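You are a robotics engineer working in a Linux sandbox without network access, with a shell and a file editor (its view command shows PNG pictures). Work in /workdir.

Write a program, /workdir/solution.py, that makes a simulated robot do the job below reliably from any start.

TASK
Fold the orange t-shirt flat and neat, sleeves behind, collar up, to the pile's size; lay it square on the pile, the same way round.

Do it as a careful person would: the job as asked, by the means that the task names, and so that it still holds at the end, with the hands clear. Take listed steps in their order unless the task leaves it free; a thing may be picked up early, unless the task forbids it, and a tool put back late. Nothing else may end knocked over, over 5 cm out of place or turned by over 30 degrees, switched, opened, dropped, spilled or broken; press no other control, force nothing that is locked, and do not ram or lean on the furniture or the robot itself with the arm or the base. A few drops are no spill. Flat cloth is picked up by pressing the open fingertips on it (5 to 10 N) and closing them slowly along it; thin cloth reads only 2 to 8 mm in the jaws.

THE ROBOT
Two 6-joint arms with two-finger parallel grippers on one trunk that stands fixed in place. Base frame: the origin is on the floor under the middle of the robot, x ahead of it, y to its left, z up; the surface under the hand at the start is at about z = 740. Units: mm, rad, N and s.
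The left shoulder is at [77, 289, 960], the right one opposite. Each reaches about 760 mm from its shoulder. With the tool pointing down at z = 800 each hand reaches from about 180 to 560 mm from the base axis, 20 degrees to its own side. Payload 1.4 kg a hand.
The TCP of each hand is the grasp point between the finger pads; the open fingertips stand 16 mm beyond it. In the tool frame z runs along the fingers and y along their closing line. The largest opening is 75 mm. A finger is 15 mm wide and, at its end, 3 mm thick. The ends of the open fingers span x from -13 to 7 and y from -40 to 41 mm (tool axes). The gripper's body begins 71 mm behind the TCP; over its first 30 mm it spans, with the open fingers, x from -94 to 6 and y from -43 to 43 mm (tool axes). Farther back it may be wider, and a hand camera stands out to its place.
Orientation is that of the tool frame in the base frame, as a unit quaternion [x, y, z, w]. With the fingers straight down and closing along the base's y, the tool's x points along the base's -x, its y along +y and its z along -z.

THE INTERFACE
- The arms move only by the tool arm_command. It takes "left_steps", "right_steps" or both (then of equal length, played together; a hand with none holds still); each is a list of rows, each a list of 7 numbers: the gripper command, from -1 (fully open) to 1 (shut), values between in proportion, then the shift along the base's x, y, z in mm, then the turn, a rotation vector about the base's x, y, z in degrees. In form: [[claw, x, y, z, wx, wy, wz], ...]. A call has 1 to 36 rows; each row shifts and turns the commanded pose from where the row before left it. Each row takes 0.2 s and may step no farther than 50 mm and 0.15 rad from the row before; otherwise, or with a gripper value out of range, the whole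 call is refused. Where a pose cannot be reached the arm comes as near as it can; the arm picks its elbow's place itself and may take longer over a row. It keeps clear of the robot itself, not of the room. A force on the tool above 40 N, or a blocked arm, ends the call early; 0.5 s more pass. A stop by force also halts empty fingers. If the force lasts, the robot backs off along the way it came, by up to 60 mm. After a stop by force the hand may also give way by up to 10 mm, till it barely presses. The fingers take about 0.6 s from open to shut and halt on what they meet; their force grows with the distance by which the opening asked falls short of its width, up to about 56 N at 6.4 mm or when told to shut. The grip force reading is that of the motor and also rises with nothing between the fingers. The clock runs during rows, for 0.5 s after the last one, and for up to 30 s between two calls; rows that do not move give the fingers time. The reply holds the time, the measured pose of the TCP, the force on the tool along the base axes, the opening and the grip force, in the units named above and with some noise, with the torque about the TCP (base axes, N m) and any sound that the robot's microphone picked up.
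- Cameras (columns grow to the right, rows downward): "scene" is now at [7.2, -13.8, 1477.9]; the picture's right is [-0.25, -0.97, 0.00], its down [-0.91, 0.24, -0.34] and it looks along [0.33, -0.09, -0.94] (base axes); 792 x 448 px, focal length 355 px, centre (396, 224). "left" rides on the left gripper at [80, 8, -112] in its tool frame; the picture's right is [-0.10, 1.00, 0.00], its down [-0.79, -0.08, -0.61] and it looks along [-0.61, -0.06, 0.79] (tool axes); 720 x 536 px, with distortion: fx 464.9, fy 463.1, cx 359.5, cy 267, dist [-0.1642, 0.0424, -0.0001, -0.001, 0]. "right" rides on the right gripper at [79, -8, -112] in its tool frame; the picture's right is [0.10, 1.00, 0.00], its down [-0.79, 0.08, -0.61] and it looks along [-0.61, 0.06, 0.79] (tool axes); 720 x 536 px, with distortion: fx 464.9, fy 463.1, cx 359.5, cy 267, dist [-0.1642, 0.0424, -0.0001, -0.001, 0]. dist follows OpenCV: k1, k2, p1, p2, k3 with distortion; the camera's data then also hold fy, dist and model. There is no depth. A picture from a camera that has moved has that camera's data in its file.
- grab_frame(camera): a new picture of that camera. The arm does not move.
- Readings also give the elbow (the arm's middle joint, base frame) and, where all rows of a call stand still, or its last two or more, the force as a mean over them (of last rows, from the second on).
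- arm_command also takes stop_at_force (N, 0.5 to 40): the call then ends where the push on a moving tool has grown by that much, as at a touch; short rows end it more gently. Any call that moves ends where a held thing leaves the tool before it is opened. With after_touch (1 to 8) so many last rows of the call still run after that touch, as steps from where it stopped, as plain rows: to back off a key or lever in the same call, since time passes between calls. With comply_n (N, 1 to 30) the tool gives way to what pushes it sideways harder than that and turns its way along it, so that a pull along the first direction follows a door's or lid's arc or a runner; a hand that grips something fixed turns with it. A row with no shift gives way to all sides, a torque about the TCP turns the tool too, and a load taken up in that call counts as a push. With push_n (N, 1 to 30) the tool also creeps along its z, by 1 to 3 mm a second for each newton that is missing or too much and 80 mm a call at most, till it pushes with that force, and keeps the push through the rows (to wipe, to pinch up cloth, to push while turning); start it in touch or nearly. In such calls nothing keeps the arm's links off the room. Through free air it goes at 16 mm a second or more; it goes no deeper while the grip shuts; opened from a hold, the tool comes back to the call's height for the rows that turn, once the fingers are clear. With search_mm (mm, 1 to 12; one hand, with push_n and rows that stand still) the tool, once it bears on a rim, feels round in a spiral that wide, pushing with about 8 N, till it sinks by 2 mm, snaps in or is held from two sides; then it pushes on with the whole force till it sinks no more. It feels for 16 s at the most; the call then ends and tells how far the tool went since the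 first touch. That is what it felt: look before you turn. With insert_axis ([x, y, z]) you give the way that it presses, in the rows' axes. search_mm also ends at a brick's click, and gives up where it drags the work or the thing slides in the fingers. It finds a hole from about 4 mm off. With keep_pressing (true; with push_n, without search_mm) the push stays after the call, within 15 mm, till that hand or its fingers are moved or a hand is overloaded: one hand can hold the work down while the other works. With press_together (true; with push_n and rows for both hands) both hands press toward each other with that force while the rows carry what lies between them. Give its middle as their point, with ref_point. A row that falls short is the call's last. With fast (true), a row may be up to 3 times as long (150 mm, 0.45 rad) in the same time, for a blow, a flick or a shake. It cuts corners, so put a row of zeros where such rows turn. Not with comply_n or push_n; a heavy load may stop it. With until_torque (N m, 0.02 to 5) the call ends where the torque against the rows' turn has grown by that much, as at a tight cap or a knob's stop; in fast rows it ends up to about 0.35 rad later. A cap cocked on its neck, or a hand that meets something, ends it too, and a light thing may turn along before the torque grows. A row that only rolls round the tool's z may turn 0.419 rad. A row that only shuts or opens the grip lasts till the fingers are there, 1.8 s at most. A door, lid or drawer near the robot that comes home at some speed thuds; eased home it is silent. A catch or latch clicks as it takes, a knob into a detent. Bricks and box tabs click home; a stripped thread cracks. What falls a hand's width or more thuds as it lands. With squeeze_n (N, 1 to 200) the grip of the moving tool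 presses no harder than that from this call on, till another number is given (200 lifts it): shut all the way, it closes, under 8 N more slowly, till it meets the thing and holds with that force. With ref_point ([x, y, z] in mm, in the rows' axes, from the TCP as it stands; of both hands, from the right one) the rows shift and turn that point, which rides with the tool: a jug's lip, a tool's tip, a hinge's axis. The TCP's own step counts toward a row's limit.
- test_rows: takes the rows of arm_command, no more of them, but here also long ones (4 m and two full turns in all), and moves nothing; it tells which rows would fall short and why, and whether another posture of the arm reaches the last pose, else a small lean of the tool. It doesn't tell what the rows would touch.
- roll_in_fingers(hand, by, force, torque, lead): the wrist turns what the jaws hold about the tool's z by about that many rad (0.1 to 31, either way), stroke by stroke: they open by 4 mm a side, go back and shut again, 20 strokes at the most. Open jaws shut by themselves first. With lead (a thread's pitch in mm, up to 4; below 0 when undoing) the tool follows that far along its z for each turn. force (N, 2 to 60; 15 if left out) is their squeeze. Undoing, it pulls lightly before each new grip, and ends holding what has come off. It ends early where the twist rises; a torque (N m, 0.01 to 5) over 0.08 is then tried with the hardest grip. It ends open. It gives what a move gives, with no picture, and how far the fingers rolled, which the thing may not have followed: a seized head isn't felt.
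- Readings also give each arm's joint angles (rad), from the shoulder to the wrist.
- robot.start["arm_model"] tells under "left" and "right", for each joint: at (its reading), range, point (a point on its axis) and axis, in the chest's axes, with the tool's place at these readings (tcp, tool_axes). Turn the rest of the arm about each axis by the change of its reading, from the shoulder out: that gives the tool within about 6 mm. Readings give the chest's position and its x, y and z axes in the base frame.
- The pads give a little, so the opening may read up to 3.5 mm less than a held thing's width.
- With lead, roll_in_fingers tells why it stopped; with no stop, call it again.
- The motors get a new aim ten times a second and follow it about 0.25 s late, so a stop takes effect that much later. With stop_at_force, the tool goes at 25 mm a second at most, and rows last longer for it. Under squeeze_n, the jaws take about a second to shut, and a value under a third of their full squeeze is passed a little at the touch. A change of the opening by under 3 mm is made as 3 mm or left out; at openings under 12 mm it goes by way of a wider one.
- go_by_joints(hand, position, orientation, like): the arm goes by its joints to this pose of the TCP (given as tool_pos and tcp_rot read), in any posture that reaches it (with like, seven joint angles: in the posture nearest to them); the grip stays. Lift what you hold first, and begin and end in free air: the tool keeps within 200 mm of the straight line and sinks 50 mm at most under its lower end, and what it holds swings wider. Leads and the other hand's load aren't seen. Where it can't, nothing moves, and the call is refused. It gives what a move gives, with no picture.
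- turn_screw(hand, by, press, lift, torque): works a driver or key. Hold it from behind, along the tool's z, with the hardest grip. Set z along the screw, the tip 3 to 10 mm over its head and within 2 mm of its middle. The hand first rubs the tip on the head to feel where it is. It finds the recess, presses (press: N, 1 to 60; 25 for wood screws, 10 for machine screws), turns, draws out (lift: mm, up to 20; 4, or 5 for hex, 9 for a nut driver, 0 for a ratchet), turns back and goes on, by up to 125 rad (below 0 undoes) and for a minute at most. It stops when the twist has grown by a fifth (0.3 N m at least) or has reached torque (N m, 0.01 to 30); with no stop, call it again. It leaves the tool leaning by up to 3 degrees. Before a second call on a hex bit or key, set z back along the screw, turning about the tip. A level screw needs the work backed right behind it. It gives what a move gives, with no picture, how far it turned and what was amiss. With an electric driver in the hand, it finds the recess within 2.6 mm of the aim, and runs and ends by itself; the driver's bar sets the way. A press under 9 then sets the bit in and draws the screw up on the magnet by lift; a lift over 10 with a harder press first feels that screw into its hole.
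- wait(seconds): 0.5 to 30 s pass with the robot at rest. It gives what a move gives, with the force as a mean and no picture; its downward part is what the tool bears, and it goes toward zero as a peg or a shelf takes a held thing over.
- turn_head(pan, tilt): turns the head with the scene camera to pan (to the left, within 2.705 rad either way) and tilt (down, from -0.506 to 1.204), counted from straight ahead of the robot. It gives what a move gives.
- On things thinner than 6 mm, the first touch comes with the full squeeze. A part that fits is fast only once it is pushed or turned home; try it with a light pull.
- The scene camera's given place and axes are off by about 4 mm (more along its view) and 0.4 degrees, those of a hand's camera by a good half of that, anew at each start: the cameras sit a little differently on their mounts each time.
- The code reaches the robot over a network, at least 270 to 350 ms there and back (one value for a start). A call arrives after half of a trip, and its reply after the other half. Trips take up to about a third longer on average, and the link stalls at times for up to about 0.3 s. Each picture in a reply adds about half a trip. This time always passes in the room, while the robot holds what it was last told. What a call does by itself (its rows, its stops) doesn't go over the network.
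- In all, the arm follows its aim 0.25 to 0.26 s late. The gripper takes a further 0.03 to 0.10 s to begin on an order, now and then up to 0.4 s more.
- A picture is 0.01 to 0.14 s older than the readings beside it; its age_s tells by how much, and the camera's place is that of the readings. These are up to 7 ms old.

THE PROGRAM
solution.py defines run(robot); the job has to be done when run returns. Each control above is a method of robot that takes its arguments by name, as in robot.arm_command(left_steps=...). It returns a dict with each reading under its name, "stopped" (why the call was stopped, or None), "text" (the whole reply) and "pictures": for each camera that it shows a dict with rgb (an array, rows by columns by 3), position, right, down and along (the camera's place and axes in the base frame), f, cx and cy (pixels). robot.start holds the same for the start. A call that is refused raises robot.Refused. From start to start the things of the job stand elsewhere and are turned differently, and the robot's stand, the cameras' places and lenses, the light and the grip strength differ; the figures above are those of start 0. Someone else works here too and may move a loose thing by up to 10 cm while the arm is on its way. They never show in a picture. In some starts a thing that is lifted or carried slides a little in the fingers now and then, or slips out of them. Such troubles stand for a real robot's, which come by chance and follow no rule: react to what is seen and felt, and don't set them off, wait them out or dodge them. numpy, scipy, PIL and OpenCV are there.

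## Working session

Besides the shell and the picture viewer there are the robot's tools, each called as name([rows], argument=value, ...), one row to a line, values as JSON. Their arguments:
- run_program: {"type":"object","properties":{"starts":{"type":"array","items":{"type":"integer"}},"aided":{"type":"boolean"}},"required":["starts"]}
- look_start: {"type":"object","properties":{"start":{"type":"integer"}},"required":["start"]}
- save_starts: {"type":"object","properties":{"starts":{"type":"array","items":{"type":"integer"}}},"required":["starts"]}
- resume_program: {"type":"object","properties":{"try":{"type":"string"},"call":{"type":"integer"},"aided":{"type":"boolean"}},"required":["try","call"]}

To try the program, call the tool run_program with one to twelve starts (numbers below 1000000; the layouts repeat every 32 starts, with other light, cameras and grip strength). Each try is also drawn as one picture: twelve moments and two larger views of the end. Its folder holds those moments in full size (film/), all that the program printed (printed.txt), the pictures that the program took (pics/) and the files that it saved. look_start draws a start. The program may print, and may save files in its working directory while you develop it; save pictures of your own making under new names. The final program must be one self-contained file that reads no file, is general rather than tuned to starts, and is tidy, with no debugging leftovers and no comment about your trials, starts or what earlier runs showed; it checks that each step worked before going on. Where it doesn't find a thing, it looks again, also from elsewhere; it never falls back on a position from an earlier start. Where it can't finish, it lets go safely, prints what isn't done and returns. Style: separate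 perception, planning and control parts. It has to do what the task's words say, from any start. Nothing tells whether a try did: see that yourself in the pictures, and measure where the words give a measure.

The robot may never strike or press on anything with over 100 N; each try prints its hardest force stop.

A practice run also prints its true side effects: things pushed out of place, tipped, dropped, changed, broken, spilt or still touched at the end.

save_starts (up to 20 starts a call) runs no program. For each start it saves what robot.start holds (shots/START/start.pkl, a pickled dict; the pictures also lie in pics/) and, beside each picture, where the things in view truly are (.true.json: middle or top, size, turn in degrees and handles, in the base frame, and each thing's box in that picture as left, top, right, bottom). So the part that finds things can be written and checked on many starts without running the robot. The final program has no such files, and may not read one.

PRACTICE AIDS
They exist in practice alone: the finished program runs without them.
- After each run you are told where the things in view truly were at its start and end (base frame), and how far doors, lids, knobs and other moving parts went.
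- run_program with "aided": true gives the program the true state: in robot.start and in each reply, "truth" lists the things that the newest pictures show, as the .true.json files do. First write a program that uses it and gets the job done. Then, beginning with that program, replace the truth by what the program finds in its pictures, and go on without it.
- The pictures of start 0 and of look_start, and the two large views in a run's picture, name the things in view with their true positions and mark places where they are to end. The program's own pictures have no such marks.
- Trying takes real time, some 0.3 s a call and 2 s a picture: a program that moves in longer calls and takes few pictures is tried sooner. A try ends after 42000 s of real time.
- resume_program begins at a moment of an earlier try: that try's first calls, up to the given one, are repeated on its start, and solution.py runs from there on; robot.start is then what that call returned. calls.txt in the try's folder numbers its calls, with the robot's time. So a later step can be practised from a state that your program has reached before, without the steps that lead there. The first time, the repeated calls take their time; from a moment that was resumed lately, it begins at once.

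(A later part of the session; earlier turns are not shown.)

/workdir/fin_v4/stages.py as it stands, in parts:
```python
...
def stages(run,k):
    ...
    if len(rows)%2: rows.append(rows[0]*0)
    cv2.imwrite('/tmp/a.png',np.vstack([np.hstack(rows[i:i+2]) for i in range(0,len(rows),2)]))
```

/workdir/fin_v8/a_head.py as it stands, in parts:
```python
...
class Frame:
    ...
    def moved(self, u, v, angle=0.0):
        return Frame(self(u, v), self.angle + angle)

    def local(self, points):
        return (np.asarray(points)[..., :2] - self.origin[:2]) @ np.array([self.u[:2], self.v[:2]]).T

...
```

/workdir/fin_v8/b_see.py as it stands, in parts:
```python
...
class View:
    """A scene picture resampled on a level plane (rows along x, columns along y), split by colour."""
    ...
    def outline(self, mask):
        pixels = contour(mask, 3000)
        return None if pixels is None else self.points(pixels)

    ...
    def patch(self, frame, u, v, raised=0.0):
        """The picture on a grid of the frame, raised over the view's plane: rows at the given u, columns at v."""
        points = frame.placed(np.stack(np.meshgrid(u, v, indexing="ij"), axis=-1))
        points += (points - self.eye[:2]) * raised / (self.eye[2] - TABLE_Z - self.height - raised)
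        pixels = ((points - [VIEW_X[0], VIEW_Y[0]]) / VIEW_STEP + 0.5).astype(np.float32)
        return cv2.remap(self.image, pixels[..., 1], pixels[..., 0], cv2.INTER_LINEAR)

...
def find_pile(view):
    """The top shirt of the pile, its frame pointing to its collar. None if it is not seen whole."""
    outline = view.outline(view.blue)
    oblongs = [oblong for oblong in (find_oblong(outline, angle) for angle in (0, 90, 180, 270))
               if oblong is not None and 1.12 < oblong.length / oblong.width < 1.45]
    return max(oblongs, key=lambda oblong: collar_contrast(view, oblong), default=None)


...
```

run_program(starts=[259,172,184,143,144,146,147,148,149,150,151,153])

```text
start 259: the program ran to its end; ended at 152 s after 78 calls; force stops 0; side effects: none; picture: runs/041_start259/film.png
truly, at the start (base frame, mm): orange t-shirt middle [537.0, 82.0, 742.0], its own corners (two of the hem, then the upper outer ends) [[313.0, 257.0, 742.0], [299.0, -75.0, 742.0], [642.0, -175.0, 743.0], [662.0, 329.0, 743.0]], the middle of its top edge [740.0, 73.0, 742.0], 100% lying open; folded blue t-shirt middle [407.0, -243.0, 771.0], turned -99.0 degrees; folded white t-shirt middle [405.0, -245.0, 750.0], turned -101.0 degrees
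truly, at the end (base frame, mm): orange t-shirt middle [399.0, -234.0, 795.0], its own corners (two of the hem, then the upper outer ends) [[481.0, -281.0, 798.0], [486.0, -249.0, 796.0], [463.0, -171.0, 793.0], [434.0, -303.0, 798.0]], the middle of its top edge [509.0, -256.0, 795.0], 25% lying open; folded blue t-shirt middle [407.0, -243.0, 771.0], turned -99.0 degrees; folded white t-shirt middle [405.0, -245.0, 750.0], turned -101.0 degrees
The shirt is folded and lies on the pile: against the pile its length differs by -2 mm, its width by -12 mm, its edges by up to 14 mm and its direction by -3 degrees; it fills 87% of its rectangle

start 172: the program ran to its end; ended at 130 s after 65 calls; force stops 0; side effects: none; picture: runs/041_start172/film.png
truly, at the start (base frame, mm): orange t-shirt middle [482.0, 161.0, 742.0], its own corners (two of the hem, then the upper outer ends) [[276.0, 358.0, 742.0], [230.0, 28.0, 742.0], [561.0, -105.0, 743.0], [631.0, 395.0, 743.0]], the middle of its top edge [683.0, 133.0, 742.0], 100% lying open; folded blue t-shirt middle [363.0, -308.0, 771.0], turned -102.0 degrees; folded white t-shirt middle [361.0, -308.0, 750.0], turned -105.0 degrees
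truly, at the end (base frame, mm): orange t-shirt middle [351.0, -311.0, 796.0], its own corners (two of the hem, then the upper outer ends) [[434.0, -355.0, 799.0], [428.0, -359.0, 800.0], [382.0, -302.0, 794.0], [394.0, -383.0, 797.0]], the middle of its top edge [456.0, -349.0, 783.0], 25% lying open; folded blue t-shirt middle [363.0, -311.0, 771.0], turned -104.0 degrees; folded white t-shirt middle [361.0, -310.0, 750.0], turned -106.0 degrees
The shirt is folded and lies on the pile: against the pile its length differs by 10 mm, its width by -6 mm, its edges by up to 10 mm and its direction by -4 degrees; it fills 84% of its rectangle

start 184: the program ran to its end; ended at 122 s after 66 calls; force stops 0; side effects: none; picture: runs/041_start184/film.png
truly, at the start (base frame, mm): orange t-shirt middle [471.0, 95.0, 742.0], its own corners (two of the hem, then the upper outer ends) [[231.0, 249.0, 742.0], [249.0, -84.0, 742.0], [599.0, -151.0, 743.0], [572.0, 353.0, 743.0]], the middle of its top edge [674.0, 106.0, 742.0], 100% lying open; folded blue t-shirt middle [413.0, -346.0, 771.0], turned -94.0 degrees; folded white t-shirt middle [411.0, -346.0, 750.0], turned -97.0 degrees
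truly, at the end (base frame, mm): orange t-shirt middle [399.0, -345.0, 796.0], its own corners (two of the hem, then the upper outer ends) [[472.0, -365.0, 796.0], [469.0, -342.0, 793.0], [465.0, -296.0, 799.0], [465.0, -377.0, 792.0]], the middle of its top edge [513.0, -356.0, 783.0], 27% lying open; folded blue t-shirt middle [413.0, -346.0, 771.0], turned -94.0 degrees; folded white t-shirt middle [411.0, -346.0, 750.0], turned -97.0 degrees
The shirt is folded and lies on the pile: against the pile its length differs by 12 mm, its width by -9 mm, its edges by up to 8 mm and its direction by -1 degrees; it fills 85% of its rectangle

start 143: the program ran to its end; ended at 141 s after 69 calls; force stops 0; side effects: none; picture: runs/041_start143/film.png
truly, at the start (base frame, mm): orange t-shirt middle [501.0, 125.0, 742.0], its own corners (two of the hem, then the upper outer ends) [[269.0, 290.0, 742.0], [271.0, -43.0, 742.0], [618.0, -127.0, 743.0], [614.0, 378.0, 743.0]], the middle of its top edge [704.0, 126.0, 742.0], 100% lying open; folded blue t-shirt middle [437.0, -388.0, 771.0], turned -96.0 degrees; folded white t-shirt middle [436.0, -390.0, 750.0], turned -98.0 degrees
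truly, at the end (base frame, mm): orange t-shirt middle [421.0, -376.0, 795.0], its own corners (two of the hem, then the upper outer ends) [[501.0, -378.0, 791.0], [503.0, -400.0, 791.0], [470.0, -338.0, 798.0], [470.0, -440.0, 793.0]], the middle of its top edge [537.0, -393.0, 783.0], 26% lying open; folded blue t-shirt middle [437.0, -388.0, 771.0], turned -96.0 degrees; folded white t-shirt middle [436.0, -390.0, 750.0], turned -98.0 degrees
The shirt is folded and lies on the pile: against the pile its length differs by 3 mm, its width by -7 mm, its edges by up to 15 mm and its direction by 2 degrees; it fills 85% of its rectangle

start 144: the program ran to its end; ended at 125 s after 66 calls; force stops 0; side effects: none; picture: runs/041_start144/film.png
truly, at the start (base frame, mm): orange t-shirt middle [462.0, 126.0, 742.0], its own corners (two of the hem, then the upper outer ends) [[200.0, 240.0, 742.0], [271.0, -85.0, 742.0], [628.0, -96.0, 743.0], [521.0, 397.0, 743.0]], the middle of its top edge [660.0, 169.0, 742.0], 100% lying open; folded blue t-shirt middle [321.0, -301.0, 771.0], turned -78.0 degrees; folded white t-shirt middle [320.0, -292.0, 750.0], turned -80.0 degrees
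truly, at the end (base frame, mm): orange t-shirt middle [311.0, -298.0, 796.0], its own corners (two of the hem, then the upper outer ends) [[400.0, -303.0, 795.0], [407.0, -314.0, 793.0], [338.0, -233.0, 794.0], [373.0, -275.0, 794.0]], the middle of its top edge [425.0, -288.0, 787.0], 25% lying open; folded blue t-shirt middle [321.0, -301.0, 771.0], turned -78.0 degrees; folded white t-shirt middle [320.0, -292.0, 750.0], turned -80.0 degrees
truly, parts that move: washing machine start button slides from 0 (shut) to 2 (open) mm: -0 at the start, -0 to -0 on the way, -0 at the end
The shirt is folded and lies on the pile: against the pile its length differs by 10 mm, its width by -5 mm, its edges by up to 6 mm and its direction by -2 degrees; it fills 85% of its rectangle

start 146: the program ran to its end; ended at 171 s after 83 calls; force stops 0; side effects: none; picture: runs/041_start146/film.png
truly, at the start (base frame, mm): orange t-shirt middle [434.0, -56.0, 742.0], its own corners (two of the hem, then the upper outer ends) [[206.0, 114.0, 742.0], [200.0, -219.0, 742.0], [544.0, -311.0, 743.0], [553.0, 194.0, 743.0]], the middle of its top edge [637.0, -60.0, 742.0], 100% lying open; folded blue t-shirt middle [405.0, -476.0, 771.0], turned -113.0 degrees; folded white t-shirt middle [403.0, -467.0, 750.0], turned -115.0 degrees
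truly, at the end (base frame, mm): orange t-shirt middle [394.0, -469.0, 794.0], its own corners (two of the hem, then the upper outer ends) [[469.0, -489.0, 790.0], [467.0, -522.0, 788.0], [476.0, -445.0, 801.0], [428.0, -549.0, 793.0]], the middle of its top edge [498.0, -524.0, 783.0], 28% lying open; folded blue t-shirt middle [405.0, -476.0, 771.0], turned -113.0 degrees; folded white t-shirt middle [403.0, -467.0, 750.0], turned -115.0 degrees
The shirt is folded and lies on the pile: against the pile its length differs by 12 mm, its width by 4 mm, its edges by up to 11 mm and its direction by -4 degrees; it fills 82% of its rectangle

start 147: the program ran to its end; ended at 172 s after 85 calls; force stops 0; side effects: none; picture: runs/041_start147/film.png
truly, at the start (base frame, mm): orange t-shirt middle [404.0, 3.0, 742.0], its own corners (two of the hem, then the upper outer ends) [[172.0, 168.0, 742.0], [173.0, -165.0, 742.0], [520.0, -249.0, 743.0], [518.0, 256.0, 743.0]], the middle of its top edge [607.0, 4.0, 742.0], 100% lying open; folded blue t-shirt middle [302.0, -484.0, 771.0], turned -81.0 degrees; folded white t-shirt middle [302.0, -475.0, 750.0], turned -84.0 degrees
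truly, at the end (base frame, mm): orange t-shirt middle [298.0, -488.0, 795.0], its own corners (two of the hem, then the upper outer ends) [[398.0, -473.0, 801.0], [389.0, -477.0, 796.0], [362.0, -436.0, 795.0], [353.0, -515.0, 791.0]], the middle of its top edge [405.0, -482.0, 799.0], 27% lying open; folded blue t-shirt middle [302.0, -484.0, 771.0], turned -81.0 degrees; folded white t-shirt middle [302.0, -475.0, 750.0], turned -84.0 degrees
The shirt is folded and lies on the pile: against the pile its length differs by 5 mm, its width by 17 mm, its edges by up to 11 mm and its direction by 0 degrees; it fills 82% of its rectangle

start 148: the program ran to its end; ended at 135 s after 70 calls; force stops 0; side effects: none; picture: runs/041_start148/film.png
truly, at the start (base frame, mm): orange t-shirt middle [441.0, 70.0, 742.0], its own corners (two of the hem, then the upper outer ends) [[221.0, 252.0, 742.0], [199.0, -80.0, 742.0], [539.0, -189.0, 743.0], [573.0, 315.0, 743.0]], the middle of its top edge [644.0, 57.0, 742.0], 100% lying open; folded blue t-shirt middle [411.0, -372.0, 771.0], turned -66.0 degrees; folded white t-shirt middle [408.0, -371.0, 750.0], turned -69.0 degrees
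truly, at the end (base frame, mm): orange t-shirt middle [392.0, -377.0, 796.0], its own corners (two of the hem, then the upper outer ends) [[478.0, -337.0, 795.0], [462.0, -331.0, 793.0], [424.0, -306.0, 794.0], [461.0, -411.0, 800.0]], the middle of its top edge [491.0, -349.0, 784.0], 25% lying open; folded blue t-shirt middle [411.0, -372.0, 771.0], turned -66.0 degrees; folded white t-shirt middle [408.0, -371.0, 750.0], turned -69.0 degrees
truly, parts that move: washing machine start button slides from 0 (shut) to 2 (open) mm: -0 at the start, -0 to -0 on the way, -0 at the end
The shirt is folded and lies on the pile: against the pile its length differs by 2 mm, its width by -9 mm, its edges by up to 11 mm and its direction by -1 degrees; it fills 87% of its rectangle

start 149: the program ran to its end; ended at 148 s after 73 calls; force stops 0; side effects: none; picture: runs/041_start149/film.png
truly, at the start (base frame, mm): orange t-shirt middle [463.0, 86.0, 742.0], its own corners (two of the hem, then the upper outer ends) [[307.0, 324.0, 742.0], [187.0, 14.0, 742.0], [479.0, -191.0, 743.0], [661.0, 280.0, 743.0]], the middle of its top edge [652.0, 12.0, 742.0], 100% lying open; folded blue t-shirt middle [414.0, -378.0, 771.0], turned -103.0 degrees; folded white t-shirt middle [412.0, -376.0, 750.0], turned -106.0 degrees
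truly, at the end (base frame, mm): orange t-shirt middle [402.0, -386.0, 796.0], its own corners (two of the hem, then the upper outer ends) [[476.0, -414.0, 787.0], [473.0, -436.0, 793.0], [477.0, -366.0, 798.0], [436.0, -439.0, 801.0]], the middle of its top edge [511.0, -430.0, 783.0], 27% lying open; folded blue t-shirt middle [414.0, -378.0, 771.0], turned -103.0 degrees; folded white t-shirt middle [412.0, -376.0, 750.0], turned -106.0 degrees
The shirt is folded and lies on the pile: against the pile its length differs by 12 mm, its width by 10 mm, its edges by up to 15 mm and its direction by -6 degrees; it fills 86% of its rectangle

start 150: the program ran to its end; ended at 146 s after 78 calls; force stops 0; side effects: none; picture: runs/041_start150/film.png
truly, at the start (base frame, mm): orange t-shirt middle [449.0, 69.0, 742.0], its own corners (two of the hem, then the upper outer ends) [[246.0, 269.0, 742.0], [195.0, -60.0, 742.0], [524.0, -198.0, 743.0], [601.0, 301.0, 743.0]], the middle of its top edge [650.0, 38.0, 742.0], 100% lying open; folded blue t-shirt middle [321.0, -323.0, 771.0], turned -84.0 degrees; folded white t-shirt middle [321.0, -316.0, 750.0], turned -87.0 degrees
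truly, at the end (base frame, mm): orange t-shirt middle [302.0, -326.0, 795.0], its own corners (two of the hem, then the upper outer ends) [[385.0, -280.0, 792.0], [389.0, -298.0, 795.0], [353.0, -307.0, 801.0], [324.0, -300.0, 800.0]], the middle of its top edge [419.0, -318.0, 798.0], 26% lying open; folded blue t-shirt middle [320.0, -323.0, 771.0], turned -84.0 degrees; folded white t-shirt middle [321.0, -316.0, 750.0], turned -87.0 degrees
truly, parts that move: washing machine start button slides from 0 (shut) to 2 (open) mm: -0 at the start, -0 to -0 on the way, -0 at the end
The shirt is folded and lies on the pile: against the pile its length differs by 18 mm, its width by 4 mm, its edges by up to 14 mm and its direction by 5 degrees; it fills 87% of its rectangle

start 151: the program ran to its end; ended at 153 s after 79 calls; force stops 0; side effects: none; picture: runs/041_start151/film.png
truly, at the start (base frame, mm): orange t-shirt middle [565.0, 100.0, 742.0], its own corners (two of the hem, then the upper outer ends) [[336.0, 270.0, 742.0], [331.0, -63.0, 742.0], [676.0, -154.0, 743.0], [684.0, 350.0, 743.0]], the middle of its top edge [768.0, 97.0, 742.0], 100% lying open; folded blue t-shirt middle [519.0, -370.0, 771.0], turned -103.0 degrees; folded white t-shirt middle [517.0, -369.0, 750.0], turned -105.0 degrees
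truly, at the end (base frame, mm): orange t-shirt middle [510.0, -373.0, 795.0], its own corners (two of the hem, then the upper outer ends) [[598.0, -420.0, 800.0], [602.0, -397.0, 795.0], [580.0, -318.0, 793.0], [548.0, -437.0, 798.0]], the middle of its top edge [606.0, -423.0, 801.0], 25% lying open; folded blue t-shirt middle [519.0, -370.0, 771.0], turned -103.0 degrees; folded white t-shirt middle [517.0, -369.0, 750.0], turned -105.0 degrees
The shirt is folded and lies on the pile: against the pile its length differs by 10 mm, its width by -8 mm, its edges by up to 13 mm and its direction by -4 degrees; it fills 85% of its rectangle

start 153: the program ran to its end; ended at 147 s after 77 calls; force stops 0; side effects: none; picture: runs/041_start153/film.png
truly, at the start (base frame, mm): orange t-shirt middle [434.0, 24.0, 742.0], its own corners (two of the hem, then the upper outer ends) [[230.0, 223.0, 742.0], [180.0, -106.0, 742.0], [510.0, -243.0, 743.0], [585.0, 256.0, 743.0]], the middle of its top edge [635.0, -7.0, 742.0], 100% lying open; folded blue t-shirt middle [324.0, -404.0, 771.0], turned -107.0 degrees; folded white t-shirt middle [322.0, -400.0, 750.0], turned -109.0 degrees
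truly, at the end (base frame, mm): orange t-shirt middle [313.0, -394.0, 796.0], its own corners (two of the hem, then the upper outer ends) [[390.0, -433.0, 800.0], [393.0, -418.0, 793.0], [384.0, -360.0, 790.0], [359.0, -454.0, 799.0]], the middle of its top edge [406.0, -449.0, 783.0], 26% lying open; folded blue t-shirt middle [324.0, -404.0, 771.0], turned -107.0 degrees; folded white t-shirt middle [322.0, -400.0, 750.0], turned -109.0 degrees
The shirt is folded and lies on the pile: against the pile its length differs by 10 mm, its width by 3 mm, its edges by up to 9 mm and its direction by -2 degrees; it fills 81% of its rectangle
```

```bash
cd /workdir/dev; python sh4.py "[('041',k,-1,795) for k in [259,172,184,143,144,146,147,148,149,150,151,153]]" /tmp/s2.png; cd ../fin; cat cal3.py; python cal3.py 041; cmp ../solution.py ../runs/041_start153/solution.py && echo same file
```

```text
from t_all import *
from sh4 import pile_truth
from stages import stages
import pickle
from multiprocessing import Pool
def one(a):
    run,k=a; o=stages(run,k); C=o['C']; s=o['strip']; st=o['S']
    pile=find_pile(View(C[s+1],34)); cen=pile.frame.moved(pile.length/2,0); grip=27-(st.length/2+11-33)/2
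    # the draws: pictures in which the dark hand covers part of the pile
    D=[]
    for i in range(s+5,len(C)-2):
        v=View(C[i],56); im=v.patch(cen,np.arange(-100.,60,2),np.arange(-90.,60,2)); dark=(im.max(2)<70).mean()
        if dark>0.05 and (d:=find_draped(v,cen,grip,st)): D.append((i,d,v))
    if not D: return None
    i,d,v=D[-1]
    u,vv=np.arange(-170.,230,2),np.arange(-120.,121,2); im=v.patch(cen,u,vv); org,bl,tb=colours(im); cl=opened(org,3)>0
    ends=u[-1]-2*last_edge(cl.T[:,::-1],bl.T[:,::-1]); fu=np.nanpercentile(ends,15) if np.isfinite(ends).sum()>5 else np.nan; fm=np.nanmedian(ends) if np.isfinite(ends).sum()>5 else np.nan
    ve=View(C[-1],56); own=cen.local(ve.outline(ve.orange)); U,V=own.T
    def mid(a,b):
        m=(U>a)&(U<b); return (V[m].max()+V[m].min())/2, np.ptp(V[m])
    n0=np.median(U[(np.abs(V)<50)&(U<0)]); nv,nw=mid(n0+10,n0+40); fv,fw=mid(U.max()-70,U.max()-20)
    return [int(run),int(k),len(D),*D[0][1],*d,fu,fm,np.isfinite(ends).sum(),pile.length,n0,U.max(),nv,nw,fv,fw,np.ptp(st.middle),np.ptp(st.chest),st.length]
if __name__=='__main__':
    J=[(d[14:17],d.split('start')[1]) for r in sys.argv[1:] for d in sorted(glob.glob(f'/workdir/runs/{r}_start*'))]
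    R=[]
    for j in J:
        try: r=one(j)
        except Exception as e: print(j,e); continue
        if r: R.append(r)
    R=np.array(R,float); pickle.dump(R,open('/tmp/cal3.pkl','wb'))
    print('run k n | first reach collar fold | last reach collar fold | fu fm cnt pileL | near_u top nv nw fv fw | W chest L')
    for r in R: print(' '.join('%4.0f'%x for x in r))
run k n | first reach collar fold | last reach collar fold | fu fm cnt pileL | near_u top nv nw fv fw | W chest L
  41  143    1  115   10   -4  115   10   -4  nan  nan    3  219 -122  111    8  159   12  181  162  173  439
  41  144    1  122    5    3  122    5    3  nan  nan    2  216 -113  119    9  163    3  182  156  168  439
  41  146    2  127   21   16  125   -5   -2  -76  -74    8  215 -121  114    7  172   -0  191  164  178  435
  41  147    2  120   16   17  123   -2   -3  nan  nan    0  219 -111  124    2  179   -1  210  163  177  448
  41  148    1  113   -8  -14  113   -8  -14  -86  -83   10  219 -127  105    5  166    2  182  159  177  445
  41  149    1  128   -8  -16  128   -8  -16  -54  -51    6  216 -111  119    3  172  -13  187  167  168  431
  41  150    1  140    6   -7  140    6   -7  -65  -56   11  215 -122  117   -6  174    7  178  166  180  442
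  41  151    1  128   -5   -9  128   -5   -9  nan  nan    4  218 -110  127    2  155   -9  179  154  167  446
  41  153    2  120  -10  -30  118    4  -11  -72  -68    8  215 -120  113   10  150    3  190  153  165  438
  41  172    1  114   -3    1  114   -3    1  -70  -68    6  215 -113  117    4  161   -9  178  157  175  438
  41  184    1  137   -2  -11  137   -2  -11  nan  nan    2  218 -119  117    5  163   -2  180  157  182  443
  41  259    4  121   16   -3  116   14   16  -94  -93    6  218 -108  116   16  158   10  180  158  177  446
same file
```

View /tmp/s2.png

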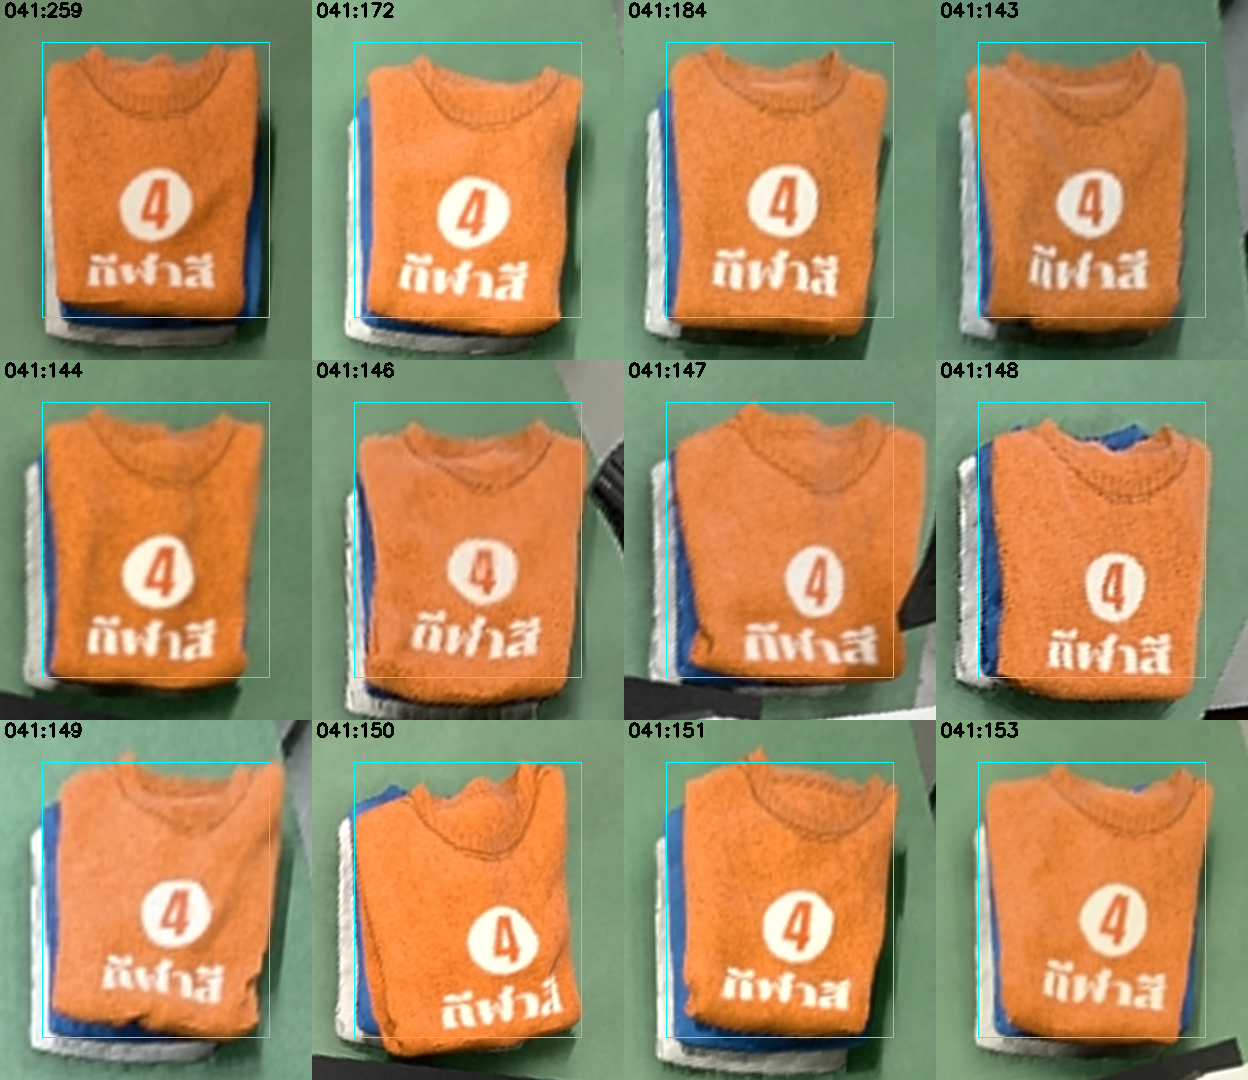

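```bash
cd /workdir/fin; cat > k6.py <<'EOF'
# the end outline against the pile's outline from the same camera, at a large scale
from stages import *
ims=[]
for k in sys.argv[2:]:
    o=stages(sys.argv[1],k); C=o['C']; pile=find_pile(View(C[o['strip']+1],34)); cen=pile.frame.moved(pile.length/2,0)
    ve=View(C[-1],56); own=cen.local(ve.outline(ve.orange)); under=cen.local(pile.outline); s=2.0
    u,v=np.arange(160,-160,-1/s),np.arange(150,-150,-1/s); im=np.clip(ve.patch(cen,u,v),0,255).astype('u1')[...,::-1].copy()
    for p in under: cv2.circle(im,(int((150-p[1])*s),int((160-p[0])*s)),1,(255,255,0),-1)
    cv2.line(im,(20,620),(20+int(15*s),620),(255,255,255),3); cv2.putText(im,f'{k}  (bar 15 mm)',(60,626),0,.7,(255,255,255),2); ims.append(im)
    print(k,'pile',under.min(0),under.max(0),'shirt',own.min(0),own.max(0))
cv2.imwrite('/tmp/a.png',np.hstack(ims))
EOF
python k6.py 041 150 147; python - <<'EOF'
import cv2,numpy as np
a=cv2.imread('/tmp/a.png'); r=[]
for k in (150,147):
    f=cv2.imread(f'/workdir/runs/041_start{k}/film.png'); r.append(cv2.resize(f[600:1000,690:1230],(600,444)))
cv2.imwrite('/tmp/a.png',np.vstack([a,np.hstack(r)]))
EOF
```

```text
150 pile [-109.  -87.] [107.  89.] shirt [-128.  -93.] [117.  97.]
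147 pile [-111.  -91.] [110.  92.] shirt [-113. -106.] [124. 104.]
```

View /tmp/a.png

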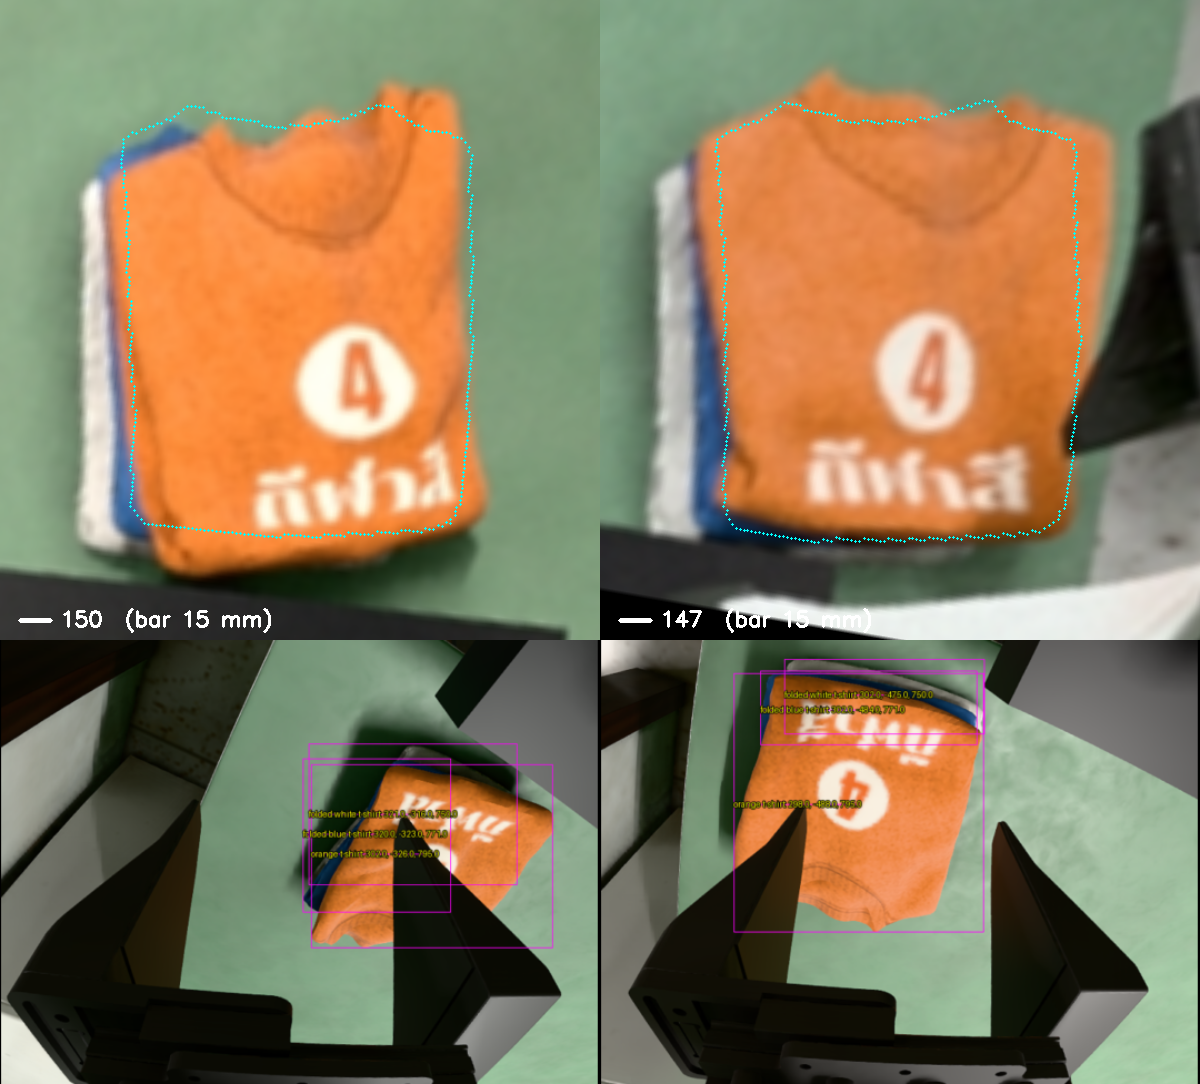

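```bash
cd /workdir; cmp solution.py runs/041_start259/solution.py && echo "identical to the file that ran"; python -m py_compile solution.py && echo compiles; grep -nE "open\(|pickle|truth|imwrite|log\(\*|Spy|start [0-9]|trial" solution.py; grep -n "print(" solution.py | grep -v find_print; wc -l solution.py
```

```text
identical to the file that ran
compiles
1172:        print("The shirt is folded and lies on the pile:", job.do())
1174:        print("Not done:", unfinished)
1176:        print("Not done: the folding was broken off, as the robot refused a call:", refusal)
1178 solution.py
```

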